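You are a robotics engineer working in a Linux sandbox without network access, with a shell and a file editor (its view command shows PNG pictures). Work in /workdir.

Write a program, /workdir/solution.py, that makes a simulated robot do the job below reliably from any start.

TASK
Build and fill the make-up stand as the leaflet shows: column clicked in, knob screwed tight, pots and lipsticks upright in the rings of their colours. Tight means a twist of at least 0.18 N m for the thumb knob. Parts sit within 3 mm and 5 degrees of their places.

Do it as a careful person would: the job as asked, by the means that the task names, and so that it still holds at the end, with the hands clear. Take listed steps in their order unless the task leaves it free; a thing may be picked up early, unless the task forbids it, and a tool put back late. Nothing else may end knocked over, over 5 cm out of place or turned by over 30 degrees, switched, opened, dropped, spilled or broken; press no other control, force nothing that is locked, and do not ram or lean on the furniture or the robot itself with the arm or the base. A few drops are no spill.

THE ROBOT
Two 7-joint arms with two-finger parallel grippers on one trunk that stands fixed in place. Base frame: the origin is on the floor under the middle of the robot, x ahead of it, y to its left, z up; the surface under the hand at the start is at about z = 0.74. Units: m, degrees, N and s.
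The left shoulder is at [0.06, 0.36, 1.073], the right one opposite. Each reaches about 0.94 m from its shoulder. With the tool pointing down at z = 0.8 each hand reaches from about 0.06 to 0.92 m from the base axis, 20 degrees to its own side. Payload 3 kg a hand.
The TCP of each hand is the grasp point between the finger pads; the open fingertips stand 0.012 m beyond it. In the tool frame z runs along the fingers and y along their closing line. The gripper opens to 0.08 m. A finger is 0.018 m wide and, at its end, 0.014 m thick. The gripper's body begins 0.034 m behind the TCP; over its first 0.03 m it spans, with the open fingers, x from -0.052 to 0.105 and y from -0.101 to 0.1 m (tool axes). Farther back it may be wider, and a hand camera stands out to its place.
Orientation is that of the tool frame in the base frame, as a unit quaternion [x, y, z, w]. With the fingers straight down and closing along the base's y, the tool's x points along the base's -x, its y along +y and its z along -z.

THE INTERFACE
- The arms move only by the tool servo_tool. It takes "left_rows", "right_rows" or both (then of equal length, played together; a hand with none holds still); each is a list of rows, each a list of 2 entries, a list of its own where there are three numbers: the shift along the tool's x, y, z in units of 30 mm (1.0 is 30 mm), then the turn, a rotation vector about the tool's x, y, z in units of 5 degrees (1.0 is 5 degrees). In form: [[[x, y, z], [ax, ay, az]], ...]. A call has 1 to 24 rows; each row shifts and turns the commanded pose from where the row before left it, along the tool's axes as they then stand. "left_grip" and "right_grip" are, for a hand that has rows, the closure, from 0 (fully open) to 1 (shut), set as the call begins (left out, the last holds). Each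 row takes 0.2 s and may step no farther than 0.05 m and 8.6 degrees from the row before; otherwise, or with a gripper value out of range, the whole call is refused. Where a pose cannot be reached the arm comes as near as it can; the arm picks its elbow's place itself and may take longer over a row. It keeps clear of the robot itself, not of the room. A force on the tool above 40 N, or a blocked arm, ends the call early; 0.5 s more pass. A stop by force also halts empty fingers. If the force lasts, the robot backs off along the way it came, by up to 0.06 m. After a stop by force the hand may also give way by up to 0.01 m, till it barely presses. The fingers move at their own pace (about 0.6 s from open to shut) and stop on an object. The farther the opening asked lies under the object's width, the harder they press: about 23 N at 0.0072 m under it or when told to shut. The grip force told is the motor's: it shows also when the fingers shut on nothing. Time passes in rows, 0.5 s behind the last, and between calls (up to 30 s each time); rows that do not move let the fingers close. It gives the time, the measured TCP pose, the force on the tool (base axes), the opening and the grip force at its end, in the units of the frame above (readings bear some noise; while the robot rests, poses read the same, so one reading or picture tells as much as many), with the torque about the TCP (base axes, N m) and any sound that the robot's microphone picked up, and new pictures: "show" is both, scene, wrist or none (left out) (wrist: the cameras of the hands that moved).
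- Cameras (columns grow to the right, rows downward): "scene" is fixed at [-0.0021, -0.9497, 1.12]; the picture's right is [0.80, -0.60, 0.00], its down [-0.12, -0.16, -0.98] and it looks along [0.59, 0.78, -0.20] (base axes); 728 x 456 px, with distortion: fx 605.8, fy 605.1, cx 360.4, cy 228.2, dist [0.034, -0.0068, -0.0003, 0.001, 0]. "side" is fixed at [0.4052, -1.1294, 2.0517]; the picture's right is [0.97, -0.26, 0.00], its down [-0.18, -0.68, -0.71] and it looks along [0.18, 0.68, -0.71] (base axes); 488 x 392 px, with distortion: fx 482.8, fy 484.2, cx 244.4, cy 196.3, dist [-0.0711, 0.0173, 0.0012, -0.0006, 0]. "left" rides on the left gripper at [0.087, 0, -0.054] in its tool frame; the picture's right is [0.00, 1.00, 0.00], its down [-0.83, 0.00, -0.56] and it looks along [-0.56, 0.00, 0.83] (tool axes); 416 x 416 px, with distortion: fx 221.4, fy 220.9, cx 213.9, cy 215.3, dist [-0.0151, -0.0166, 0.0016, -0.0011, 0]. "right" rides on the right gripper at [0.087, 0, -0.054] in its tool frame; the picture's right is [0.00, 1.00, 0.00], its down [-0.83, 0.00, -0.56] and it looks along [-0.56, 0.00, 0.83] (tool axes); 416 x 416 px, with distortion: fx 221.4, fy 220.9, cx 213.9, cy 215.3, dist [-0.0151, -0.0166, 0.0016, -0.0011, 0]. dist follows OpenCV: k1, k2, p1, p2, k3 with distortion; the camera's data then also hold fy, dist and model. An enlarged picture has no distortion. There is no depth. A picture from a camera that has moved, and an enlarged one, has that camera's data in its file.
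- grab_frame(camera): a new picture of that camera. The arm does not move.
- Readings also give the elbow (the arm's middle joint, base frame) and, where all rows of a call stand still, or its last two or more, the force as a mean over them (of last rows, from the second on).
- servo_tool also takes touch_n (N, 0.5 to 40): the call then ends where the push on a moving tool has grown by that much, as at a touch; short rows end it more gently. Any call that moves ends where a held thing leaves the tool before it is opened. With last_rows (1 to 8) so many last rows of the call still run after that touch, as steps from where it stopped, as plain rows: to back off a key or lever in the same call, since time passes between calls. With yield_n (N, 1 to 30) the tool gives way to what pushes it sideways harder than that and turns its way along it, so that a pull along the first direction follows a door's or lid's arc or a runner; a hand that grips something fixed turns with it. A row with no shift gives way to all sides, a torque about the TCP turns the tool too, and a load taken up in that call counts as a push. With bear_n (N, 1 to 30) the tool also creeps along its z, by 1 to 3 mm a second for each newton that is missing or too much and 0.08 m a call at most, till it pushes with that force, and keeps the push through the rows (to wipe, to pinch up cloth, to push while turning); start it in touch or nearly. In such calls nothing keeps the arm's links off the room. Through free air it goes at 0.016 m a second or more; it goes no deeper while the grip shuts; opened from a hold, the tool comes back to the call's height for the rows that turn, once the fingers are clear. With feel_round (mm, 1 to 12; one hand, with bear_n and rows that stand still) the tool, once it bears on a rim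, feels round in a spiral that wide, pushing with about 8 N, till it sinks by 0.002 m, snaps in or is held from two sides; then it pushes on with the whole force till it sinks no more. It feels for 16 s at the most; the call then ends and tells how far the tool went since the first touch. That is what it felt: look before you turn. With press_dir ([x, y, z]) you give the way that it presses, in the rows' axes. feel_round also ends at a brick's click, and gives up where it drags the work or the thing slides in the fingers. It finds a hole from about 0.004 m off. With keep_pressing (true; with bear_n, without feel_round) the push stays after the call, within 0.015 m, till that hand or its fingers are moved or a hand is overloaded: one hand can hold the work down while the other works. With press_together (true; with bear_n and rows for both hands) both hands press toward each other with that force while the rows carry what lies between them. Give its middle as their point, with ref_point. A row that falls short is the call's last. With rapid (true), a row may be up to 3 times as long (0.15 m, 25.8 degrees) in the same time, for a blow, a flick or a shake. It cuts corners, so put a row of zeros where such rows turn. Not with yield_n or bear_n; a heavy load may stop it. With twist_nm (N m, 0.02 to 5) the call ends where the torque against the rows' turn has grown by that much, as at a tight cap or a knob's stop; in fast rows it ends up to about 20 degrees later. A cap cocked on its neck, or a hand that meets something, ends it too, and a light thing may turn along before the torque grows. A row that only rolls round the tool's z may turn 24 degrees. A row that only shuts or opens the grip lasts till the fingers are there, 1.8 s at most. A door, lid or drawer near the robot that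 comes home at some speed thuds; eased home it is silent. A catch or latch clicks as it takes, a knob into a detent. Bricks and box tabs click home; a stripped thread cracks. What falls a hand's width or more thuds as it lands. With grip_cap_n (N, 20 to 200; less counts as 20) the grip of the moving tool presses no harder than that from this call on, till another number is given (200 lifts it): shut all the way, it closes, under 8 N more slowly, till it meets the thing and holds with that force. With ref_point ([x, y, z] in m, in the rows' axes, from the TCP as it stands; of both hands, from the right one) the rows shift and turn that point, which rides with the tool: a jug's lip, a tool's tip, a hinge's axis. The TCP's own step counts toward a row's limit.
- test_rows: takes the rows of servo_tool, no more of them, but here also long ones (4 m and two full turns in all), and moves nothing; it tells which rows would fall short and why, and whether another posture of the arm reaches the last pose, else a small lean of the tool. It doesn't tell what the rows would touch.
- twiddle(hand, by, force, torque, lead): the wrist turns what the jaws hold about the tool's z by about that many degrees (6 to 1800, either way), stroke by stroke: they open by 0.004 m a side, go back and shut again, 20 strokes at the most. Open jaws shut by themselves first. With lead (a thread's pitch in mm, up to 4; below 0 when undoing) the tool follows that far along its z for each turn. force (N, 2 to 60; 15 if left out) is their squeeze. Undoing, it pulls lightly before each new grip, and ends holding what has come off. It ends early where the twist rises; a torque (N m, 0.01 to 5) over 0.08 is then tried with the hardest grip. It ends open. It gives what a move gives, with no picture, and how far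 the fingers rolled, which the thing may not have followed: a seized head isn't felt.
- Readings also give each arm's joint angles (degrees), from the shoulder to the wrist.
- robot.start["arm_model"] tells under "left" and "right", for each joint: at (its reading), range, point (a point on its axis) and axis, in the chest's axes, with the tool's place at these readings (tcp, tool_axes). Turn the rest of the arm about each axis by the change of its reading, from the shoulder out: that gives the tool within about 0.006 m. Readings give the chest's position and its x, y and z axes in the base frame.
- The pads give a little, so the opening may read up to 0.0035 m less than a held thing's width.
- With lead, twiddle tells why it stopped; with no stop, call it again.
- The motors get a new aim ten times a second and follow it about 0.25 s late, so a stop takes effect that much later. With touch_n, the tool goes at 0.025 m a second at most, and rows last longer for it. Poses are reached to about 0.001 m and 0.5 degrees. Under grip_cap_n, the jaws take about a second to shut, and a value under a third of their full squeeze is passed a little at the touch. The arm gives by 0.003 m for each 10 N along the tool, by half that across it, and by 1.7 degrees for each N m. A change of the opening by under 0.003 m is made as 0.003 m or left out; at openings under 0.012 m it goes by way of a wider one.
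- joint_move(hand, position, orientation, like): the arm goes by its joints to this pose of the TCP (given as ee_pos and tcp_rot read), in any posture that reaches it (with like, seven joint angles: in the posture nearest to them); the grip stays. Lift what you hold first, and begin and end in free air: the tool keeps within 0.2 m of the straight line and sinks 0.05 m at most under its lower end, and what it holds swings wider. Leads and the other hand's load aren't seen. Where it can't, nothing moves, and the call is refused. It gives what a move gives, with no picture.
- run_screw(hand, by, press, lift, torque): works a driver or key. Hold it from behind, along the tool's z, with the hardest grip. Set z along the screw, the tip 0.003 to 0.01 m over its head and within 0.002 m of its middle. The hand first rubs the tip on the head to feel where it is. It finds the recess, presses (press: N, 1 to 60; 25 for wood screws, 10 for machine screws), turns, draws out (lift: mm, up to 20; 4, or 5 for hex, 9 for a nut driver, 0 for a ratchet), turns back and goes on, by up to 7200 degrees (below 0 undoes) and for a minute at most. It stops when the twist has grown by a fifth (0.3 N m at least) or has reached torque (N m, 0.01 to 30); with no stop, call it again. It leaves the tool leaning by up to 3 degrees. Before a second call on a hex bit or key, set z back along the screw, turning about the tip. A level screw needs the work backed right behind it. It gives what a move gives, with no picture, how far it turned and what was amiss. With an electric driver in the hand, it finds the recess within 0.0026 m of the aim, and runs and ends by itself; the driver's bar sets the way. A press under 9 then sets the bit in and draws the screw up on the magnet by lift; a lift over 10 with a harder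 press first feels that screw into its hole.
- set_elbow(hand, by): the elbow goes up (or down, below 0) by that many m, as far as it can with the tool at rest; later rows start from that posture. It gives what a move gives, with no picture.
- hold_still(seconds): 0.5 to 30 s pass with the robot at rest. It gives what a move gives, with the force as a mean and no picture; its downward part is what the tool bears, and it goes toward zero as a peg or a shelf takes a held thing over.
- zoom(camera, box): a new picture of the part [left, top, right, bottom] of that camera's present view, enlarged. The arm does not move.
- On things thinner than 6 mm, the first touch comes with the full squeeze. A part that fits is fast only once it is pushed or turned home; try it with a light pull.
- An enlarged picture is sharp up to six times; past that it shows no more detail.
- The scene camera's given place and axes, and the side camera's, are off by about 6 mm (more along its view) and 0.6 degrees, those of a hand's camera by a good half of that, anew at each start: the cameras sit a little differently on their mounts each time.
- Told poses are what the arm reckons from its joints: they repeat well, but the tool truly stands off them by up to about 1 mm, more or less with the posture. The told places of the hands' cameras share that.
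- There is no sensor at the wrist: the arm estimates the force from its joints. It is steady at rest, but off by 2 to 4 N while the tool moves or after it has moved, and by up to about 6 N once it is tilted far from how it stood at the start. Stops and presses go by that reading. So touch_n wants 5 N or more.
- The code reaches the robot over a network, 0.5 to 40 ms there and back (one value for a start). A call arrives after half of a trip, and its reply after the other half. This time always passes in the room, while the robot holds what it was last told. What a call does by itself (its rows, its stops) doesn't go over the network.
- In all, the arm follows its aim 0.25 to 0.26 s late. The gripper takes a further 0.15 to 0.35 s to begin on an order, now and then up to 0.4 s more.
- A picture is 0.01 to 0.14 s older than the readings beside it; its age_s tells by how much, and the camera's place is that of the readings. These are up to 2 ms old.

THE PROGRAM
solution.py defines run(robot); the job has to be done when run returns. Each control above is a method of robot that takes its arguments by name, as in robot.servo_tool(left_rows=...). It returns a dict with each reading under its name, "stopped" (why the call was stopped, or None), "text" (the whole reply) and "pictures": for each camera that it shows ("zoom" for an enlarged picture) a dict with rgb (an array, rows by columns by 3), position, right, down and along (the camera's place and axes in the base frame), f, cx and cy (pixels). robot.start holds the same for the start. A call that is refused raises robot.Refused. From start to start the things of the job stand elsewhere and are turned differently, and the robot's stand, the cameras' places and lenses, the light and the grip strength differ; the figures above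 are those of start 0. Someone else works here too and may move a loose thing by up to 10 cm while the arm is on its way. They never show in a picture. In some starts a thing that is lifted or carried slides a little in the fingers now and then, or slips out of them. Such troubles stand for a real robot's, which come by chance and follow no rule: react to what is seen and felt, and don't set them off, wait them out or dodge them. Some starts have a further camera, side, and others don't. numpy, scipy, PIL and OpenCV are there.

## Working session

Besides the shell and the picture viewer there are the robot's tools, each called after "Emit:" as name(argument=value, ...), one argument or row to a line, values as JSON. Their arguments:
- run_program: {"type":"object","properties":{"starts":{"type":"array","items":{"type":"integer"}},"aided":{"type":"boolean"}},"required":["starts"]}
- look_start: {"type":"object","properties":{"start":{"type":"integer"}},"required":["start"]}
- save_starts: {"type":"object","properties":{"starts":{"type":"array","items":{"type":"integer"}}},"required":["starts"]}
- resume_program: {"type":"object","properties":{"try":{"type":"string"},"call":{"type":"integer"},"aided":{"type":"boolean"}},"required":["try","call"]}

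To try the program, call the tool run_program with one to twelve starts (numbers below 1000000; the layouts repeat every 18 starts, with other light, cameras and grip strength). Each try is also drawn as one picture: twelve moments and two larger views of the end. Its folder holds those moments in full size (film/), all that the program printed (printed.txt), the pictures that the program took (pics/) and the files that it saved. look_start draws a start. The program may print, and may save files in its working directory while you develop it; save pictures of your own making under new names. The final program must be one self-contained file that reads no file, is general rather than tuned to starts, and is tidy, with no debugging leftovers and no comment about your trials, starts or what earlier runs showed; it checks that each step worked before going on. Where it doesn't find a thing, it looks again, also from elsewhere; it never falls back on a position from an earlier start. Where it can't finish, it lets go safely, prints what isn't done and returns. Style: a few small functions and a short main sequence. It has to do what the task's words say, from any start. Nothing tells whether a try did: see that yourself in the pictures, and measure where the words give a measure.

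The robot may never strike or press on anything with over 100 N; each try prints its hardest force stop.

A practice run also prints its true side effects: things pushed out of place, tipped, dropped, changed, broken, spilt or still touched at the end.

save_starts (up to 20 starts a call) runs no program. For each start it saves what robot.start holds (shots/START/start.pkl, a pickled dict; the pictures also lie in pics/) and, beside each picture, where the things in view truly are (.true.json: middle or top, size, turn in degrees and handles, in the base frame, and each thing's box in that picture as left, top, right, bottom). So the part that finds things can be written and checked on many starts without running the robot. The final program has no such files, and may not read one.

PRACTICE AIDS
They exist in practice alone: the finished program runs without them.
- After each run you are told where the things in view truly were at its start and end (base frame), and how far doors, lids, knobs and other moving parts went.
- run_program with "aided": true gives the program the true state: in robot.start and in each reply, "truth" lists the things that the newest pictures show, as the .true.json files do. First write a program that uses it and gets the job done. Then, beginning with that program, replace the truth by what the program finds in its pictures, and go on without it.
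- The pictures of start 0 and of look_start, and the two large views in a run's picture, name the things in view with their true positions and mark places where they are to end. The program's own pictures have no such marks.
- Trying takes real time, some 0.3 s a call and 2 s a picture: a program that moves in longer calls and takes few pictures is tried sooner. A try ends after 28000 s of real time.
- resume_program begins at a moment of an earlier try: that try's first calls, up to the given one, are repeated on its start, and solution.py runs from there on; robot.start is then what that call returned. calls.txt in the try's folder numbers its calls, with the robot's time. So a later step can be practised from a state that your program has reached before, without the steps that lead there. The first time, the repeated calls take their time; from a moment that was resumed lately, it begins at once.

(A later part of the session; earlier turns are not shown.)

Emit:
run_program(
  starts=[200,203,204,206,209,212,215,218,221,227],
)

```text
start 200: the program ran to its end; ended at 1409 s after 706 calls; force stops 0; side effects: none; picture: runs/028_start200/film.png
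truly, at the start (base frame, m): stand base middle [0.77, 0.121, 0.759], turned 125.0 degrees; pink balm pot middle [0.788, -0.122, 0.765], turned -89.0 degrees; green balm pot middle [0.929, -0.202, 0.758], turned 124.0 degrees; pink balm pot middle [0.93, -0.284, 0.758], turned -25.0 degrees; green balm pot middle [0.803, -0.212, 0.765], turned 77.0 degrees; bamboo divider middle [0.698, 0.514, 0.782], turned 2.0 degrees; bamboo divider middle [0.7, 0.456, 0.782], turned 2.0 degrees; bamboo divider middle [0.702, 0.398, 0.782], turned 2.0 degrees; bamboo divider middle [0.704, 0.34, 0.782], turned 2.0 degrees; upper deck middle [0.835, 0.48, 0.762], turned -88.0 degrees; red-cased lipstick middle [0.572, -0.179, 0.776], turned 75.0 degrees; purple-cased lipstick middle [0.582, -0.262, 0.776], turned -112.0 degrees; orange-cased lipstick middle [0.688, -0.175, 0.783], turned -88.0 degrees; red-cased lipstick middle [0.638, -0.256, 0.783], turned 177.0 degrees; purple-cased lipstick middle [0.671, -0.127, 0.783], turned 7.0 degrees; orange-cased lipstick middle [0.587, -0.136, 0.776], turned 9.0 degrees
truly, at the end (base frame, m): stand base middle [0.654, 0.019, 0.759], turned 141.0 degrees; pink balm pot middle [0.71, 0.023, 0.776], turned 66.0 degrees; green balm pot middle [0.659, -0.039, 0.776], turned 174.0 degrees; pink balm pot middle [0.597, 0.014, 0.776], turned -20.0 degrees; green balm pot middle [0.649, 0.076, 0.776], turned 141.0 degrees; bamboo divider middle [0.693, -0.014, 0.793], turned 140.0 degrees; bamboo divider middle [0.621, -0.021, 0.793], turned 50.0 degrees; bamboo divider middle [0.614, 0.051, 0.793], turned -40.0 degrees; bamboo divider middle [0.686, 0.058, 0.793], turned -129.0 degrees; upper deck middle [0.653, 0.018, 0.858], turned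 -40.0 degrees; red-cased lipstick middle [0.615, 0.05, 0.886], turned 35.0 degrees; purple-cased lipstick middle [0.699, 0.035, 0.886], turned 21.0 degrees; orange-cased lipstick middle [0.662, 0.066, 0.886], turned 22.0 degrees; red-cased lipstick middle [0.691, -0.012, 0.886], turned 136.0 degrees; purple-cased lipstick middle [0.607, 0.001, 0.886], turned 104.0 degrees; orange-cased lipstick middle [0.645, -0.03, 0.886], turned -105.0 degrees
Looking again: the pink pot has slipped out of the fingers.
Looking again: the knob has slipped out of the fingers.
Looking again: the red lipstick has slipped out of the fingers.
The stand is built and filled.

start 203: the program ran to its end; ended at 1485 s after 752 calls; force stops 0; side effects: none; picture: runs/028_start203/film.png
truly, at the start (base frame, m): stand base middle [0.71, 0.037, 0.759], turned -48.0 degrees; pink balm pot middle [0.816, -0.195, 0.765], turned -20.0 degrees; green balm pot middle [0.904, -0.259, 0.758], turned -1.0 degrees; pink balm pot middle [0.819, -0.342, 0.765], turned -146.0 degrees; green balm pot middle [0.578, -0.249, 0.758], turned 153.0 degrees; bamboo divider middle [0.662, 0.437, 0.782], turned 0.0 degrees; bamboo divider middle [0.662, 0.379, 0.782], turned 0.0 degrees; bamboo divider middle [0.662, 0.321, 0.782], turned 0.0 degrees; bamboo divider middle [0.662, 0.263, 0.782], turned 0.0 degrees; upper deck middle [0.798, 0.398, 0.762], turned -90.0 degrees; red-cased lipstick middle [0.645, -0.227, 0.783], turned -41.0 degrees; purple-cased lipstick middle [0.66, -0.297, 0.783], turned 10.0 degrees; orange-cased lipstick middle [0.815, -0.286, 0.783], turned -27.0 degrees; red-cased lipstick middle [0.765, -0.264, 0.783], turned 145.0 degrees; purple-cased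 lipstick middle [0.627, -0.365, 0.783], turned 139.0 degrees; orange-cased lipstick middle [0.76, -0.306, 0.783], turned 69.0 degrees
truly, at the end (base frame, m): stand base middle [0.648, 0.0, 0.759], turned -33.0 degrees; pink balm pot middle [0.593, -0.012, 0.776], turned 67.0 degrees; green balm pot middle [0.66, -0.057, 0.776], turned 131.0 degrees; pink balm pot middle [0.704, 0.011, 0.776], turned -29.0 degrees; green balm pot middle [0.637, 0.055, 0.776], turned -60.0 degrees; bamboo divider middle [0.675, 0.043, 0.793], turned -123.0 degrees; bamboo divider middle [0.605, 0.027, 0.793], turned -34.0 degrees; bamboo divider middle [0.62, -0.043, 0.793], turned 57.0 degrees; bamboo divider middle [0.691, -0.029, 0.793], turned -33.0 degrees; upper deck middle [0.648, -0.001, 0.858], turned -33.0 degrees; red-cased lipstick middle [0.689, -0.028, 0.886], turned 49.0 degrees; purple-cased lipstick middle [0.604, -0.023, 0.886], turned -171.0 degrees; orange-cased lipstick middle [0.651, 0.048, 0.886], turned 89.0 degrees; red-cased lipstick middle [0.606, 0.026, 0.886], turned 159.0 degrees; purple-cased lipstick middle [0.692, 0.022, 0.886], turned -43.0 degrees; orange-cased lipstick middle [0.645, -0.05, 0.886], turned -173.0 degrees
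Looking again: something is in the way to the column.
Looking again: something is in the way to the column.
Looking again: the knob has slipped out of the fingers.
Looking again: the red lipstick has slipped out of the fingers.
Looking again: the red lipstick has slipped out of the fingers.
The stand is built and filled.

start 204: the program ran to its end; ended at 1432 s after 720 calls; force stops 0; side effects: none; picture: runs/028_start204/film.png
truly, at the start (base frame, m): stand base middle [0.707, 0.004, 0.759], turned 133.0 degrees; pink balm pot middle [0.82, -0.254, 0.765], turned 101.0 degrees; green balm pot middle [0.911, -0.285, 0.758], turned -93.0 degrees; pink balm pot middle [0.832, -0.385, 0.765], turned -74.0 degrees; green balm pot middle [0.741, -0.331, 0.765], turned -124.0 degrees; bamboo divider middle [0.64, 0.41, 0.782], turned -1.0 degrees; bamboo divider middle [0.639, 0.352, 0.782], turned -1.0 degrees; bamboo divider middle [0.638, 0.294, 0.782], turned -1.0 degrees; bamboo divider middle [0.637, 0.236, 0.782], turned -1.0 degrees; upper deck middle [0.775, 0.369, 0.762], turned -91.0 degrees; red-cased lipstick middle [0.589, -0.234, 0.776], turned -171.0 degrees; purple-cased lipstick middle [0.684, -0.281, 0.783], turned -105.0 degrees; orange-cased lipstick middle [0.57, -0.326, 0.776], turned -24.0 degrees; red-cased lipstick middle [0.587, -0.377, 0.776], turned -14.0 degrees; purple-cased lipstick middle [0.705, -0.24, 0.783], turned -90.0 degrees; orange-cased lipstick middle [0.725, -0.392, 0.783], turned 41.0 degrees
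truly, at the end (base frame, m): stand base middle [0.647, -0.009, 0.759], turned 141.0 degrees; pink balm pot middle [0.591, -0.015, 0.776], turned -117.0 degrees; green balm pot middle [0.653, -0.067, 0.776], turned 16.0 degrees; pink balm pot middle [0.704, -0.004, 0.776], turned -143.0 degrees; green balm pot middle [0.641, 0.047, 0.776], turned -103.0 degrees; bamboo divider middle [0.679, 0.03, 0.793], turned -129.0 degrees; bamboo divider middle [0.687, -0.042, 0.793], turned -39.0 degrees; bamboo divider middle [0.607, 0.023, 0.793], turned -39.0 degrees; bamboo divider middle [0.614, -0.05, 0.793], turned 51.0 degrees; upper deck middle [0.647, -0.01, 0.858], turned -39.0 degrees; red-cased lipstick middle [0.686, -0.04, 0.886], turned -23.0 degrees; purple-cased lipstick middle [0.601, -0.028, 0.886], turned -83.0 degrees; orange-cased lipstick middle [0.64, -0.059, 0.886], turned 57.0 degrees; red-cased lipstick middle [0.609, 0.021, 0.886], turned 66.0 degrees; purple-cased lipstick middle [0.693, 0.007, 0.886], turned -39.0 degrees; orange-cased lipstick middle [0.654, 0.038, 0.886], turned 122.0 degrees
Looking again: the green pot has slipped out of the fingers.
Looking again: the divider has slipped out of the fingers.
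Looking again: the divider is out of reach.
Looking again: the knob has slipped out of the fingers.
The stand is built and filled.

start 206: the program ran to its end; ended at 1365 s after 690 calls; force stops 0; side effects: none; picture: runs/028_start206/film.png
truly, at the start (base frame, m): stand base middle [0.715, 0.004, 0.759], turned 174.0 degrees; pink balm pot middle [0.755, -0.203, 0.765], turned -162.0 degrees; green balm pot middle [0.929, -0.207, 0.758], turned -24.0 degrees; pink balm pot middle [0.916, -0.353, 0.758], turned 0.0 degrees; green balm pot middle [0.811, -0.275, 0.765], turned 109.0 degrees; bamboo divider middle [0.637, 0.451, 0.782], turned 7.0 degrees; bamboo divider middle [0.643, 0.393, 0.782], turned 7.0 degrees; bamboo divider middle [0.65, 0.335, 0.782], turned 7.0 degrees; bamboo divider middle [0.657, 0.278, 0.782], turned 7.0 degrees; upper deck middle [0.776, 0.428, 0.762], turned -83.0 degrees; red-cased lipstick middle [0.766, -0.347, 0.783], turned -14.0 degrees; purple-cased lipstick middle [0.681, -0.176, 0.783], turned -118.0 degrees; orange-cased lipstick middle [0.674, -0.26, 0.783], turned 45.0 degrees; red-cased lipstick middle [0.626, -0.308, 0.783], turned -151.0 degrees; purple-cased lipstick middle [0.625, -0.269, 0.783], turned -152.0 degrees; orange-cased lipstick middle [0.58, -0.258, 0.776], turned 27.0 degrees
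truly, at the end (base frame, m): stand base middle [0.649, 0.0, 0.759], turned 148.0 degrees; pink balm pot middle [0.705, 0.013, 0.776], turned 75.0 degrees; green balm pot middle [0.636, 0.056, 0.776], turned -102.0 degrees; pink balm pot middle [0.594, -0.013, 0.776], turned 43.0 degrees; green balm pot middle [0.661, -0.055, 0.776], turned 62.0 degrees; bamboo divider middle [0.606, 0.027, 0.793], turned -32.0 degrees; bamboo divider middle [0.577, 0.333, 0.752], turned 61.0 degrees; bamboo divider middle [0.692, -0.027, 0.793], turned -32.0 degrees; bamboo divider middle [0.622, -0.043, 0.793], turned -122.0 degrees; upper deck middle [0.776, 0.427, 0.762], turned -83.0 degrees; red-cased lipstick middle [0.766, -0.347, 0.783], turned -14.0 degrees; purple-cased lipstick middle [0.681, -0.176, 0.783], turned -118.0 degrees; orange-cased lipstick middle [0.674, -0.26, 0.783], turned 45.0 degrees; red-cased lipstick middle [0.626, -0.308, 0.783], turned -151.0 degrees; purple-cased lipstick middle [0.625, -0.269, 0.783], turned -152.0 degrees; orange-cased lipstick middle [0.58, -0.258, 0.776], turned 27.0 degrees
Looking again: the divider has slipped out of the fingers.
Looking again: the divider has slipped out of the fingers.
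Looking again: something is in the way to the divider.
Looking again: the divider has slipped out of the fingers.
Looking again: the fingers missed the divider.
Looking again: the divider has slipped out of the fingers.
Looking again: something is in the way to the divider.
Looking again: something is in the way to the divider.
Not done: divider, deck, knob, red lipstick, purple lipstick, orange lipstick, red lipstick, purple lipstick, orange lipstick.

start 209: the program ran to its end; ended at 1218 s after 654 calls; force stops 0; side effects: stand knob on the floor; picture: runs/028_start209/film.png
truly, at the start (base frame, m): stand base middle [0.688, 0.123, 0.759], turned 100.0 degrees; pink balm pot middle [0.812, -0.09, 0.765], turned -171.0 degrees; green balm pot middle [0.927, -0.166, 0.758], turned 152.0 degrees; pink balm pot middle [0.928, -0.249, 0.758], turned -20.0 degrees; green balm pot middle [0.775, -0.188, 0.765], turned -51.0 degrees; bamboo divider middle [0.711, 0.562, 0.782], turned -1.0 degrees; bamboo divider middle [0.71, 0.504, 0.782], turned -1.0 degrees; bamboo divider middle [0.71, 0.446, 0.782], turned -1.0 degrees; bamboo divider middle [0.709, 0.388, 0.782], turned -1.0 degrees; upper deck middle [0.846, 0.522, 0.762], turned -91.0 degrees; red-cased lipstick middle [0.652, -0.254, 0.783], turned 113.0 degrees; purple-cased lipstick middle [0.579, -0.082, 0.776], turned 88.0 degrees; orange-cased lipstick middle [0.762, -0.078, 0.783], turned 112.0 degrees; red-cased lipstick middle [0.62, -0.206, 0.783], turned 100.0 degrees; purple-cased lipstick middle [0.715, -0.131, 0.783], turned -120.0 degrees; orange-cased lipstick middle [0.589, -0.25, 0.776], turned -61.0 degrees
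truly, at the end (base frame, m): stand base middle [0.646, 0.066, 0.759], turned 57.0 degrees; pink balm pot middle [0.659, 0.01, 0.776], turned -9.0 degrees; green balm pot middle [0.702, 0.078, 0.776], turned 13.0 degrees; pink balm pot middle [0.634, 0.121, 0.776], turned -69.0 degrees; green balm pot middle [0.592, 0.055, 0.776], turned 22.0 degrees; bamboo divider middle [0.604, 0.094, 0.793], turned -33.0 degrees; bamboo divider middle [0.619, 0.024, 0.793], turned 57.0 degrees; bamboo divider middle [0.674, 0.109, 0.793], turned -124.0 degrees; bamboo divider middle [0.689, 0.038, 0.793], turned 147.0 degrees; upper deck middle [0.647, 0.067, 0.858], turned -123.0 degrees; red-cased lipstick middle [0.652, -0.254, 0.783], turned 113.0 degrees; purple-cased lipstick middle [0.579, -0.082, 0.776], turned 88.0 degrees; orange-cased lipstick middle [0.762, -0.078, 0.783], turned 112.0 degrees; red-cased lipstick middle [0.62, -0.206, 0.783], turned 100.0 degrees; purple-cased lipstick middle [0.715, -0.131, 0.783], turned -120.0 degrees; orange-cased lipstick middle [0.589, -0.25, 0.776], turned -61.0 degrees
Looking again: the fingers missed the base.
Looking again: the green pot has slipped out of the fingers.
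Looking again: the deck has slipped out of the fingers.
Looking again: the knob is not to be seen.
Looking again: the knob has slipped out of the fingers.
Looking again: the knob is not to be seen.
Looking again: the knob is not to be seen.
Not done: knob, red lipstick, purple lipstick, orange lipstick, red lipstick, purple lipstick, orange lipstick.

start 212: the program ran to its end; ended at 1434 s after 698 calls; force stops 0; side effects: none; picture: runs/028_start212/film.png
truly, at the start (base frame, m): stand base middle [0.703, 0.208, 0.759], turned 79.0 degrees; pink balm pot middle [0.738, -0.029, 0.765], turned -94.0 degrees; green balm pot middle [0.886, 0.065, 0.758], turned -62.0 degrees; pink balm pot middle [0.761, -0.168, 0.765], turned 130.0 degrees; green balm pot middle [0.81, -0.093, 0.765], turned 102.0 degrees; bamboo divider middle [0.693, 0.623, 0.782], turned -6.0 degrees; bamboo divider middle [0.687, 0.565, 0.782], turned -6.0 degrees; bamboo divider middle [0.682, 0.507, 0.782], turned -6.0 degrees; bamboo divider middle [0.676, 0.45, 0.782], turned -6.0 degrees; upper deck middle [0.825, 0.571, 0.762], turned -96.0 degrees; red-cased lipstick middle [0.923, -0.21, 0.776], turned 12.0 degrees; purple-cased lipstick middle [0.64, -0.206, 0.783], turned 168.0 degrees; orange-cased lipstick middle [0.724, -0.089, 0.783], turned 25.0 degrees; red-cased lipstick middle [0.585, -0.03, 0.776], turned -56.0 degrees; purple-cased lipstick middle [0.581, -0.174, 0.776], turned -21.0 degrees; orange-cased lipstick middle [0.679, -0.061, 0.783], turned 59.0 degrees
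truly, at the end (base frame, m): stand base middle [0.648, 0.116, 0.759], turned 56.0 degrees; pink balm pot middle [0.739, -0.03, 0.765], turned -94.0 degrees; green balm pot middle [0.704, 0.127, 0.776], turned 159.0 degrees; pink balm pot middle [0.659, 0.061, 0.776], turned 21.0 degrees; green balm pot middle [0.593, 0.105, 0.776], turned -123.0 degrees; bamboo divider middle [0.691, 0.087, 0.793], turned 146.0 degrees; bamboo divider middle [0.677, 0.158, 0.793], turned -124.0 degrees; bamboo divider middle [0.606, 0.145, 0.793], turned -34.0 degrees; bamboo divider middle [0.62, 0.074, 0.793], turned 56.0 degrees; upper deck middle [0.649, 0.116, 0.858], turned -124.0 degrees; red-cased lipstick middle [0.621, 0.075, 0.886], turned 53.0 degrees; purple-cased lipstick middle [0.628, 0.16, 0.886], turned -60.0 degrees; orange-cased lipstick middle [0.6, 0.12, 0.886], turned -144.0 degrees; red-cased lipstick middle [0.676, 0.156, 0.886], turned -30.0 degrees; purple-cased lipstick middle [0.67, 0.073, 0.886], turned -100.0 degrees; orange-cased lipstick middle [0.697, 0.112, 0.886], turned -154.0 degrees
Looking again: the column has slipped out of the fingers.
Looking again: something is in the way to the column.
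Looking again: the green pot has slipped out of the fingers.
Looking again: the deck has slipped out of the fingers.
The stand is built and filled.

start 215: the program ran to its end; ended at 4273 s after 2294 calls; force stops 0; side effects: none; picture: runs/028_start215/film.png
truly, at the start (base frame, m): stand base middle [0.705, 0.072, 0.759], turned -117.0 degrees; pink balm pot middle [0.78, -0.135, 0.765], turned -120.0 degrees; green balm pot middle [0.896, -0.061, 0.758], turned -56.0 degrees; pink balm pot middle [0.896, -0.305, 0.758], turned 125.0 degrees; green balm pot middle [0.824, -0.202, 0.765], turned 91.0 degrees; bamboo divider middle [0.683, 0.518, 0.782], turned 5.0 degrees; bamboo divider middle [0.688, 0.46, 0.782], turned 5.0 degrees; bamboo divider middle [0.693, 0.402, 0.782], turned 5.0 degrees; bamboo divider middle [0.698, 0.344, 0.782], turned 5.0 degrees; upper deck middle [0.822, 0.49, 0.762], turned -85.0 degrees; red-cased lipstick middle [0.773, -0.2, 0.783], turned 156.0 degrees; purple-cased lipstick middle [0.801, -0.31, 0.783], turned 148.0 degrees; orange-cased lipstick middle [0.626, -0.278, 0.783], turned -175.0 degrees; red-cased lipstick middle [0.58, -0.297, 0.776], turned -121.0 degrees; purple-cased lipstick middle [0.635, -0.181, 0.783], turned -125.0 degrees; orange-cased lipstick middle [0.571, -0.152, 0.776], turned 41.0 degrees
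truly, at the end (base frame, m): stand base middle [0.64, 0.011, 0.759], turned -124.0 degrees; pink balm pot middle [0.628, 0.066, 0.776], turned -169.0 degrees; green balm pot middle [0.584, 0.0, 0.776], turned -106.0 degrees; pink balm pot middle [0.65, -0.046, 0.776], turned -90.0 degrees; green balm pot middle [0.695, 0.021, 0.776], turned 102.0 degrees; bamboo divider middle [0.682, -0.018, 0.793], turned 146.0 degrees; bamboo divider middle [0.611, -0.032, 0.793], turned 56.0 degrees; bamboo divider middle [0.597, 0.039, 0.793], turned -34.0 degrees; bamboo divider middle [0.668, 0.053, 0.793], turned -124.0 degrees; upper deck middle [0.64, 0.01, 0.858], turned 56.0 degrees; red-cased lipstick middle [0.667, 0.051, 0.886], turned -147.0 degrees; purple-cased lipstick middle [0.619, 0.054, 0.886], turned -82.0 degrees; orange-cased lipstick middle [0.689, 0.007, 0.886], turned -27.0 degrees; red-cased lipstick middle [0.613, -0.031, 0.886], turned -54.0 degrees; purple-cased lipstick middle [0.662, -0.034, 0.886], turned -14.0 degrees; orange-cased lipstick middle [0.591, 0.013, 0.886], turned -126.0 degrees
Looking again: the deck has slipped out of the fingers.
Looking again: the purple lipstick has slipped out of the fingers.
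Looking again: the purple lipstick cannot be taken as its seat needs.
Looking again: the purple lipstick cannot be taken as its seat needs.
The stand is built and filled.

start 218: the program ran to its end; ended at 1099 s after 605 calls; force stops 0; side effects: none; picture: runs/028_start218/film.png
truly, at the start (base frame, m): stand base middle [0.77, 0.121, 0.759], turned 125.0 degrees; pink balm pot middle [0.788, -0.122, 0.765], turned -89.0 degrees; green balm pot middle [0.929, -0.202, 0.758], turned 124.0 degrees; pink balm pot middle [0.93, -0.284, 0.758], turned -25.0 degrees; green balm pot middle [0.803, -0.212, 0.765], turned 77.0 degrees; bamboo divider middle [0.698, 0.514, 0.782], turned 2.0 degrees; bamboo divider middle [0.7, 0.456, 0.782], turned 2.0 degrees; bamboo divider middle [0.702, 0.398, 0.782], turned 2.0 degrees; bamboo divider middle [0.704, 0.34, 0.782], turned 2.0 degrees; upper deck middle [0.835, 0.48, 0.762], turned -88.0 degrees; red-cased lipstick middle [0.572, -0.179, 0.776], turned 75.0 degrees; purple-cased lipstick middle [0.582, -0.262, 0.776], turned -112.0 degrees; orange-cased lipstick middle [0.688, -0.175, 0.783], turned -88.0 degrees; red-cased lipstick middle [0.638, -0.256, 0.783], turned 177.0 degrees; purple-cased lipstick middle [0.671, -0.127, 0.783], turned 7.0 degrees; orange-cased lipstick middle [0.587, -0.136, 0.776], turned 9.0 degrees
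truly, at the end (base frame, m): stand base middle [0.65, 0.016, 0.759], turned 147.0 degrees; pink balm pot middle [0.594, 0.004, 0.776], turned -80.0 degrees; green balm pot middle [0.661, -0.04, 0.776], turned -119.0 degrees; pink balm pot middle [0.706, 0.027, 0.776], turned 107.0 degrees; green balm pot middle [0.639, 0.071, 0.776], turned -151.0 degrees; bamboo divider middle [0.694, -0.013, 0.793], turned -33.0 degrees; bamboo divider middle [0.607, 0.044, 0.793], turned -33.0 degrees; bamboo divider middle [0.678, 0.058, 0.793], turned -123.0 degrees; bamboo divider middle [0.623, -0.027, 0.793], turned 57.0 degrees; upper deck middle [0.65, 0.015, 0.858], turned -33.0 degrees; red-cased lipstick middle [0.572, -0.179, 0.776], turned 75.0 degrees; purple-cased lipstick middle [0.582, -0.262, 0.776], turned -112.0 degrees; orange-cased lipstick middle [0.688, -0.175, 0.783], turned -88.0 degrees; red-cased lipstick middle [0.638, -0.256, 0.783], turned 177.0 degrees; purple-cased lipstick middle [0.671, -0.127, 0.783], turned 7.0 degrees; orange-cased lipstick middle [0.587, -0.136, 0.776], turned 9.0 degrees
Looking again: the column has slipped out of the fingers.
Looking again: the fingers missed the pink pot.
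Looking again: the divider has slipped out of the fingers.
Looking again: the divider is not in its seat.
Looking again: the knob has slipped out of the fingers.
Looking again: the left hand did not get there.
Looking again: the left hand did not get there.
Looking again: the left hand did not get there.
Not done: knob, red lipstick, purple lipstick, orange lipstick, red lipstick, purple lipstick, orange lipstick.

start 221: the program ran to its end; ended at 934 s after 526 calls; force stops 0; side effects: none; picture: runs/028_start221/film.png
truly, at the start (base frame, m): stand base middle [0.71, 0.037, 0.759], turned -48.0 degrees; pink balm pot middle [0.816, -0.195, 0.765], turned -20.0 degrees; green balm pot middle [0.904, -0.259, 0.758], turned -1.0 degrees; pink balm pot middle [0.819, -0.342, 0.765], turned -146.0 degrees; green balm pot middle [0.578, -0.249, 0.758], turned 153.0 degrees; bamboo divider middle [0.662, 0.437, 0.782], turned 0.0 degrees; bamboo divider middle [0.662, 0.379, 0.782], turned 0.0 degrees; bamboo divider middle [0.662, 0.321, 0.782], turned 0.0 degrees; bamboo divider middle [0.662, 0.263, 0.782], turned 0.0 degrees; upper deck middle [0.798, 0.398, 0.762], turned -90.0 degrees; red-cased lipstick middle [0.645, -0.227, 0.783], turned -41.0 degrees; purple-cased lipstick middle [0.66, -0.297, 0.783], turned 10.0 degrees; orange-cased lipstick middle [0.815, -0.286, 0.783], turned -27.0 degrees; red-cased lipstick middle [0.765, -0.264, 0.783], turned 145.0 degrees; purple-cased lipstick middle [0.627, -0.365, 0.783], turned 139.0 degrees; orange-cased lipstick middle [0.76, -0.306, 0.783], turned 69.0 degrees
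truly, at the end (base frame, m): stand base middle [0.646, 0.005, 0.759], turned -37.0 degrees; pink balm pot middle [0.702, 0.014, 0.776], turned -11.0 degrees; green balm pot middle [0.654, -0.051, 0.776], turned 102.0 degrees; pink balm pot middle [0.591, -0.003, 0.776], turned 162.0 degrees; green balm pot middle [0.638, 0.061, 0.776], turned -63.0 degrees; bamboo divider middle [0.726, 0.201, 0.751], turned -97.0 degrees; bamboo divider middle [0.606, 0.036, 0.793], turned -37.0 degrees; bamboo divider middle [0.677, 0.046, 0.793], turned -127.0 degrees; bamboo divider middle [0.616, -0.036, 0.793], turned 54.0 degrees; upper deck middle [0.799, 0.399, 0.762], turned -91.0 degrees; red-cased lipstick middle [0.645, -0.227, 0.783], turned -41.0 degrees; purple-cased lipstick middle [0.66, -0.297, 0.783], turned 10.0 degrees; orange-cased lipstick middle [0.815, -0.286, 0.783], turned -27.0 degrees; red-cased lipstick middle [0.765, -0.264, 0.783], turned 145.0 degrees; purple-cased lipstick middle [0.627, -0.365, 0.783], turned 139.0 degrees; orange-cased lipstick middle [0.76, -0.306, 0.783], turned 69.0 degrees
Looking again: something is in the way to the column.
Looking again: something is in the way to the column.
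Looking again: the divider has slipped out of the fingers.
Looking again: the divider is not in its seat.
Looking again: the divider is not where it was.
Looking again: the divider is not where it was.
Looking again: the divider is not where it was.
Looking again: the divider is not where it was.
Not done: divider, deck, knob, red lipstick, purple lipstick, orange lipstick, red lipstick, purple lipstick, orange lipstick.

start 227: the program ran to its end; ended at 1323 s after 681 calls; force stops 0; side effects: none; picture: runs/028_start227/film.png
truly, at the start (base frame, m): stand base middle [0.688, 0.123, 0.759], turned 100.0 degrees; pink balm pot middle [0.812, -0.09, 0.765], turned -171.0 degrees; green balm pot middle [0.927, -0.166, 0.758], turned 152.0 degrees; pink balm pot middle [0.928, -0.249, 0.758], turned -20.0 degrees; green balm pot middle [0.775, -0.188, 0.765], turned -51.0 degrees; bamboo divider middle [0.711, 0.562, 0.782], turned -1.0 degrees; bamboo divider middle [0.71, 0.504, 0.782], turned -1.0 degrees; bamboo divider middle [0.71, 0.446, 0.782], turned -1.0 degrees; bamboo divider middle [0.709, 0.388, 0.782], turned -1.0 degrees; upper deck middle [0.846, 0.522, 0.762], turned -91.0 degrees; red-cased lipstick middle [0.652, -0.254, 0.783], turned 113.0 degrees; purple-cased lipstick middle [0.579, -0.082, 0.776], turned 88.0 degrees; orange-cased lipstick middle [0.762, -0.078, 0.783], turned 112.0 degrees; red-cased lipstick middle [0.62, -0.206, 0.783], turned 100.0 degrees; purple-cased lipstick middle [0.715, -0.131, 0.783], turned -120.0 degrees; orange-cased lipstick middle [0.589, -0.25, 0.776], turned -61.0 degrees
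truly, at the end (base frame, m): stand base middle [0.645, 0.068, 0.759], turned 58.0 degrees; pink balm pot middle [0.632, 0.124, 0.776], turned 172.0 degrees; green balm pot middle [0.701, 0.081, 0.776], turned 164.0 degrees; pink balm pot middle [0.658, 0.013, 0.776], turned 143.0 degrees; green balm pot middle [0.59, 0.054, 0.776], turned -96.0 degrees; bamboo divider middle [0.689, 0.041, 0.793], turned 148.0 degrees; bamboo divider middle [0.618, 0.025, 0.793], turned 58.0 degrees; bamboo divider middle [0.602, 0.095, 0.793], turned -32.0 degrees; bamboo divider middle [0.672, 0.111, 0.793], turned -122.0 degrees; upper deck middle [0.646, 0.068, 0.858], turned -121.0 degrees; red-cased lipstick middle [0.672, 0.11, 0.886], turned 50.0 degrees; purple-cased lipstick middle [0.622, 0.112, 0.886], turned -16.0 degrees; orange-cased lipstick middle [0.694, 0.067, 0.886], turned 141.0 degrees; red-cased lipstick middle [0.621, 0.027, 0.886], turned 160.0 degrees; purple-cased lipstick middle [0.669, 0.026, 0.886], turned -152.0 degrees; orange-cased lipstick middle [0.596, 0.069, 0.886], turned -62.0 degrees
Looking again: the green pot has slipped out of the fingers.
Looking again: the pink pot has slipped out of the fingers.
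Looking again: the red lipstick has slipped out of the fingers.
The stand is built and filled.
```

```bash
cd /workdir && ls && wc -l src/*.py && cat build.sh && ls runs | tail -15
```

```text
__pycache__
all4.sh
build.sh
c1.py
c2.py
cal.py
devlib.py
drop.py
dv.py
e1.py
e2.py
e3.py
e4.py
e5.py
e6.py
ed.py
fc.npy
full.py
geo.py
hook.py
lg.sh
m1.npy
m1.py
m10.py
m2.py
m3.py
m4.py
m5.py
m6.py
m7.py
m8.py
m9.py
mont.py
mounts.pkl
ortho.py
pics
runs
shots
sol.py
solution.py
src
src_018
src_020
src_023
src_026
src_028
st.py
start0
t1.py
t10.py
t11.py
t12.py
t13.py
t14.py
t15.py
t16.py
t17.py
t18.py
t19.py
t2.py
t20.py
t21.py
t22.py
t23.py
t24.py
t25.py
t26.py
t27.py
t28.py
t29.py
t3.py
t30.py
t31.py
t32.py
t33.py
t34.py
t35.py
t36.py
t37.py
t38.py
t39.py
t4.py
t5.py
t6.py
t7.py
t8.py
t9.py
tr.py
truth.py
v
  117 src/a_geometry.py
  185 src/b_parts.py
  261 src/c_vision.py
  266 src/d_hand.py
  327 src/e_scene.py
  269 src/f_job.py
 1425 total
#!/bin/sh
cd /workdir && cat src/*.py > sol.py
027_start187
027_start188
027_start189
027_start193
027_start195
028_start200
028_start203
028_start204
028_start206
028_start209
028_start212
028_start215
028_start218
028_start221
028_start227
```

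```bash
cd /workdir && cat src/a_geometry.py src/b_parts.py
```

```text
"""Builds and fills the make-up stand: column, pots, dividers, deck, knob, lipsticks.

Every part is a set of coloured convex solids. The same solids serve to find the part in
the hand cameras' pictures, to measure its pose by its outline, and to keep the hand clear.
Lengths are in metres, except in the part drawings, which are in millimetres.
"""
from collections import Counter
from contextlib import suppress
from copy import copy
from dataclasses import dataclass, field, replace
from functools import cache
from itertools import product

import cv2
import numpy as np
from numpy.linalg import inv, norm
from scipy.ndimage import maximum_filter
from scipy.spatial import ConvexHull, KDTree
from scipy.spatial.transform import Rotation

MM = 0.001
TABLE, TRAY = 0.740, 0.747
OPEN = 0.08
SEEN = 0.3                                         # the least share of an outline that counts as seen
LIKELY, SURE = 0.52, 0.9                           # the merits from which a find counts, and needs no second thought


class Trouble(Exception):
    """A step did not work; the scene has to be looked at again."""


# ---------------------------------------------------------------- geometry

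def pose(at=(0, 0, 0), yaw=0, pitch=0, roll=0):
    T = np.eye(4)
    T[:3, :3] = Rotation.from_euler('ZYX', [yaw, pitch, roll], degrees=True).as_matrix()
    T[:3, 3] = at
    return T


def apply(T, points):
    return points @ T[:3, :3].T + T[:3, 3]


def spun(count):
    return np.array([pose(yaw=360 * k / count) for k in range(count)])


def raised(T, by):
    return pose((0, 0, by)) @ T


def heading(v):
    return np.degrees(np.arctan2(v[..., 1], v[..., 0]))


def polar(radius, angle, z=0):
    return np.array([radius * np.cos(np.radians(angle)), radius * np.sin(np.radians(angle)), z])


def turn_of(T):
    return Rotation.from_matrix(T[:3, :3]).as_rotvec(degrees=True)


def unit(v):
    return v / (norm(v, axis=-1, keepdims=True) + 1e-12)


def wrapped(angle):
    return (angle + 180) % 360 - 180


def between(start, end, share):
    """A pose on the straight line and the shortest turn."""
    T = pose(start[:3, 3] * (1 - share) + end[:3, 3] * share)
    T[:3, :3] = start[:3, :3] @ Rotation.from_rotvec(share * turn_of(inv(start) @ end), degrees=True).as_matrix()
    return T


def steps_between(start, end, step, turn=5):
    count = int(max(norm(end[:3, 3] - start[:3, 3]) / step, norm(turn_of(inv(start) @ end)) / turn)) + 1
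    return [between(start, end, k / count) for k in range(1, count + 1)]


def box(xs, ys, zs):
    return np.array(list(product(xs, ys, zs))) * MM


def lathe(*profile, at=(0, 0, 0), sides=40):
    return np.array([polar(r, a * 360 / sides, z) + at for r, z in profile for a in range(sides)]) * MM


def slab(x, y, bevel, *heights):
    return np.vstack([box((-x + dx, x - dx), (-y + dy, y - dy), heights)
                      for dx, dy in ((bevel, 0), (0, bevel))])


class Solid:
    """A convex shape of one colour. Flat and hollow ones hide nothing."""

    def __init__(self, corners, colour=None, hides=True):
        self.corners, self.colour, self.planes = corners, colour, None
        if hides:
            self.planes = np.unique(ConvexHull(corners).equations.round(6), axis=0)

    def depth_outside(self, points):
        return (points @ self.planes[:, :3].T + self.planes[:, 3]).max(-1)

    def blocks(self, eye, points):
        """Which of the lines of sight from the eye to the points pass through the solid."""
        start = self.planes[:, :3] @ eye + self.planes[:, 3] + 0.2 * MM
        slope = (points - eye) @ self.planes[:, :3].T + 1e-12
        enter = np.where(slope < 0, -start / slope, 0).max(1)
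        leave = np.where(slope > 0, -start / slope, 1).min(1)
        return enter < np.minimum(leave, 0.995)


# ---------------------------------------------------------------- the parts

@dataclass(eq=False)
class Kind:
    name: str
    solids: list
    likes: np.ndarray = None                       # turns after which it is just the same
    rests: list = field(default_factory=list)      # poses in which it can stand or lie at z = 0
    core: list = field(default_factory=list)       # (points, colour): where it shows that colour
    halo: list = field(default_factory=list)       # (points, colour): where that colour has ended
    grips: list = field(default_factory=list)
    twins: list = field(default_factory=list)      # other poses with nearly the same outline
    mark: np.ndarray = None                        # rows of points across what tells its ends apart

    def middle(self):
        corners = np.vstack([s.corners for s in self.solids])
        return (corners.min(0) + corners.max(0)) / 2

    def has_heading(self, T):
        """Whether a turn about the vertical makes a difference to the part in that pose."""
        return len(self.likes) < 24 or abs(T[2, 2]) < 0.9


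@dataclass(eq=False)
class Thing:
    kind: Kind
    pose: np.ndarray

    def corners(self):
        return apply(self.pose, np.vstack([s.corners for s in self.kind.solids]))

    def middle(self):
        return apply(self.pose, self.kind.middle())


class Grip:
    """A hold at height z on a part. With a positive pitch the hand leans away from its camera.

    back takes the part out to the fingertips. A rough grip only serves to bring the part to a better place:
    with a skew it may turn the part as it closes, with a slant it sets the part down leaning.
    """

    def __init__(self, z, width, cost, pitch=0, back=0, spin=0, x=0, y=0, roll=0, skew=0, slant=0, rough=False):
        self.hold, self.approach = (pose(yaw=spin) @ pose(np.array([x, y, z]) * MM, roll=roll + skew * share)
                                    @ pose(pitch=180 + pitch + slant * share) @ pose((0, 0, -back * MM)) for share in (0, 1))
        self.width, self.cost, self.skew, self.slant, self.rough = width * MM, cost, skew, slant, rough
        self.opening = min((width + 12 + 1.2 * abs(skew)) * MM, OPEN)


def lying(half_length, height):
    return pose((-half_length * MM, 0, height * MM), pitch=90)


def flipped(height):
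    return pose((0, 0, height * MM), roll=180)


def stripe(radius, z, across):
    """Rows of points round a part, each reaching so far to both sides."""
    row = np.linspace(-1, 1, 9)[:, None] * across + [radius, 0, z]
    return np.array([apply(pose(yaw=a), row) for a in range(0, 360, 15)]) * MM


def can(name, colour, radius, height, solids, holds, lean, waists, rock, mark=None):
    """A round part. holds: (depth under its top, back, cost). lean: the most pitch for fitting it.

    waists: the heights at which it can be taken when it lies or stands on its head.
    rock: the slant from which it surely settles on its foot.
    """
    halo = [np.array([polar(radius + 6, a + turn, z) for turn in (-25, 25) for z in (0, height)]) * MM
            for a in (0, 90, 180, 270)] + [lathe((radius / 2, z), sides=4) for z in (-12, height + 12)]
    core = lathe((radius - 3, 3), (radius - 3, height / 2), (radius - 3, height - 1), sides=6)
    grips = [Grip(height - depth, 2 * radius, cost + abs(pitch) / 15, pitch, back, rough=abs(pitch) > lean)
             for depth, back, cost in holds for pitch in (0, 15, -15, 30, -30, 36, 40, 45, -45)]
    grips += [Grip(height - 7, 2 * radius, 12, side * pitch, x=side * (13 + radius / 4), rough=True)
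              for side in (1, -1) for pitch in (40, 46)]
    grips += [Grip(z, 2 * radius, 3 + (back + slant) / 5, side * pitch, back, slant=side * slant, rough=True)
              for z in waists for back in (0, 6) for side in (1, -1) for slant in {0, rock}
              for pitch in (30, 45, 52, 70, 90, 110, 118, 128, 135)]
    grips += [Grip(height / 2, height, 8, back=back, roll=roll, rough=True) for roll in (90, -90) for back in (0, 6)]
    return Kind(name, solids, spun(24), [pose(), lying(height / 2, radius)], [(core, colour)], [(h, colour) for h in halo],
                grips, [flipped(height)], mark)


def tray(x, y):
    def border(inset, z, count):
        along = np.linspace(-1, 1, count)
        return np.vstack([box(along * (x - inset - 8), (inset - y, y - inset), [z]),
                          box((inset - x, x - inset), along * (y - inset - 8), [z])])
    return Kind('tray', [Solid(border(0, 9, 24), 'tray', False), Solid(border(4, 13, 24), None, False)], spun(2), [pose()],
                [(border(6, 7, 6), 'tray')], [(border(-6, 7, 6), 'tray')])


def ring_marks(rings, radius, z):
    return [(lathe((radius, z), at=at, sides=8), colour) for at, colour in rings]


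BASE_RADIUS, BASE_FLOOR, RIM_TOP = 95.5, 18, 20
COLUMN_TOP, STUD_TOP, DECK_FLOOR, HUB_TOP = 86, 126, 6, 30
POT_RINGS = [(polar(57, 45 + 90 * k), ('pink', 'green')[k % 2]) for k in range(4)]
STICK_RINGS = [(polar(49, 60 * k), ('red', 'purple', 'orange')[k % 3]) for k in range(6)]

BASE = Kind('base', [Solid(lathe((24.85, 0), (24.85, 7.4), (24, 8.2), at=at), colour, False) for at, colour in POT_RINGS]
            + [Solid(box((-12.3, 12.3), (-7.2, 7.2), [0]), 'dark', False),
               Solid(lathe((BASE_RADIUS, RIM_TOP), sides=96), 'white', False),
               Solid(lathe((BASE_RADIUS, -BASE_FLOOR), (BASE_RADIUS, 0)))],
            spun(2), [pose((0, 0, BASE_FLOOR * MM))],
            ring_marks(POT_RINGS, 23.5, 3) + [(lathe((94, 16), sides=16), 'white')],
            ring_marks(POT_RINGS, 34, 3) + [(lathe((110, RIM_TOP), sides=16), 'white')],
            [Grip(22, 3, 0, spin=a + b, y=y) for a in (0, 90) for b in (20, 45, 70) for y in (-94, 94)])

COLUMN = Kind('column', [Solid(slab(17, 17, 2, 0, COLUMN_TOP), 'plastic'),
                         Solid(slab(12, 7, 0, -10, 0), 'plastic'),
                         Solid(slab(11, 6, 0, COLUMN_TOP, 93), 'plastic'),
                         Solid(lathe((3.8, 93), (3.8, STUD_TOP - 1), (3, STUD_TOP), sides=16), 'brass')],
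              spun(2), [lying(43, 17), pose((0, 0, 12 * MM))],
              [(box((-11, 11), (-11, 11), heights), 'plastic') for heights in ((6, 30), (56, 80))],
              [(apply(pose(yaw=a), box([23], (-17, 17), (10, 43, 76))), 'plastic') for a in (0, 90, 180, 270)]
              + [(box((-17, 17), (-17, 17), [z]), 'plastic') for z in (-12, 98)],
              [Grip(78, 34, cost, pitch, back, spin) for spin in (0, 90) for pitch, back, cost in ((-45, 3, 0), (-42, 5, 2), (-50, 3, 4))]
              + [Grip(43 + end * (33 - 0.4 * abs(skew)), 34, abs(skew) / 7 + abs(end) + back / 8, pitch, back, spin,
                      skew=skew, rough=True) for end in (-1, 0, 1) for back in (4, 12)
                 for pitch in (-130, -110, -90, -65, 50, 65, 90, 110, 125, 135) for spin in (0, 90)
                 for skew in (0, -15, 15, -25, 25, -35, 35)],
              [pose(yaw=a) for a in range(15, 180, 15)] + [flipped(COLUMN_TOP) @ pose(yaw=a) for a in (0, 90)],
              np.vstack([stripe(3.8, z, (0, 9, 0))[::2] for z in (106, 113, 120)]))

FACE = [box((-30, -10, 10, 30), [0], [z]) for z in (15, 40, 60)]
DIVIDER = Kind('divider', [Solid(slab(40, 2, 0, 0, 70), 'wood'), Solid(slab(40, 2, 0, 70), 'wood', False)],
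               np.vstack([spun(2), spun(2) @ flipped(70)]), [pose((0, 35 * MM, 2 * MM), roll=90), pose()],
               [(row, 'wood') for row in FACE] + [(box((-30, -15, 0, 15, 30), [0], [z]), 'edge') for z in (0, 70)]
               + [(box([x], [0], (15, 30, 45, 60)), 'edge') for x in (-40, 40)],
               [],
               [Grip(z, 4, (z - 56) / 4 + abs(pitch + 15) / 8, pitch) for z in (56, 63) for pitch in (0, 15, -15, -25)]
               + [Grip(35, 70, abs(pitch) / 10 + abs(x) / 20, pitch, 11.5 + abs(pitch) / 6, x=x, roll=roll, rough=True)
                  for roll in (90, -90) for x in (0, 22, -22) for pitch in (0, 15, -15, 30)])

DECK = Kind('deck', [Solid(lathe((13.5, DECK_FLOOR), (13.5, 22), at=at), colour) for at, colour in STICK_RINGS]
            + [Solid(lathe((68, 0), (68, DECK_FLOOR))), Solid(lathe((16, DECK_FLOOR), (16, HUB_TOP))),
               Solid(lathe((68, DECK_FLOOR), sides=96), 'white', False),
               Solid(lathe((16, HUB_TOP)), 'white', False), Solid(lathe((4.5, HUB_TOP)), 'dark', False)],
            spun(2), [pose()], ring_marks(STICK_RINGS, 12, 20), ring_marks(STICK_RINGS, 22, 20),
            [Grip(25, 32, abs(pitch) / 10, pitch, spin=spin) for spin in (0, 60, 120) for pitch in (0, 10, -10, 20)])

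KNOB = can('knob', 'brass', 15, 34, [Solid(lathe((10.5, 0), (10.5, 13)), 'metal'),
                                     Solid(lathe((11, 13), (15.2, 17), (15.2, 31), (12.3, 34)), 'metal'),
                                     Solid(lathe((12.3, 34)), 'metal', False)], [(8, 0, 0)], 0, (20, 25), 15)

POTS = {colour: can(colour + ' pot', colour, 21, 36, [Solid(lathe((20, 0), (20.7, 0.8), (20.7, 35.2), (20, 36)), colour)],
                    [(12, 0, 0), (7, 0, 1), (6, 5, 2), (6, 9, 4)], 30, (10, 26), 20, stripe(20.7, 25, (0, 0, 5)))
        for colour in ('pink', 'green')}

STICKS = {colour: can(colour + ' lipstick', colour, 10, 72, [Solid(lathe((9, 0), (9.8, 0.8), (9.8, 70.5), (8.3, 72)), colour)],
                      [(22, 0, 0), (12, 0, 1), (7, 3, 2)], 30, (14, 36, 58), 0, stripe(9.8, 25, (0, 0, 7)))
          for colour in ('red', 'purple', 'orange')}

TRAYS = [tray(141, 130), tray(134.5, 118)]

BOARD = np.array([(100, -210, 165), (0, -210, 0), (0, 210, 0), (100, 210, 165)]) * MM
LEAFLET = Kind('leaflet', [Solid(BOARD[k:k + 2], 'white', False) for k in range(3)]
               + [Solid(np.vstack([BOARD, box([172], (-210, 210), (0, 283))]))], spun(1), [pose()],
               [(box([10], ys, [16]), 'white') for ys in ((-195, -150), (-50, 50), (150, 195))]
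               + [(box([-20], (-180, -60, 60, 180), [0]), 'wood')],
               [(box((0, 20), (-235, 235), [0]), 'white')])


@dataclass(eq=False)
class Seat:
    """Where a part belongs, in the frame of the base."""
    kind: Kind
    pose: np.ndarray
    depth: float                                   # how far above that it first meets the stand
    play: float                                    # how far above it may stop under a light push


DECK_SEAT = pose((0, 0, COLUMN_TOP * MM))
STAGES = [[Seat(COLUMN, pose(), 10 * MM, 5 * MM)],
          [Seat(POTS[colour], pose(at * MM), 8 * MM, 4 * MM) for at, colour in POT_RINGS],
          [Seat(DIVIDER, pose(polar(52 * MM, a), a), COLUMN_TOP * MM, 7 * MM) for a in (0, 90, 180, 270)],
          [Seat(DECK, DECK_SEAT, 40 * MM, 3 * MM)],
          [Seat(KNOB, raised(DECK_SEAT, HUB_TOP * MM), 10 * MM, 9.5 * MM)],
          [Seat(STICKS[colour], DECK_SEAT @ pose((at + [0, 0, DECK_FLOOR]) * MM), 16 * MM, 6 * MM) for at, colour in STICK_RINGS]]
SEATS = [seat for stage in STAGES for seat in stage]
```

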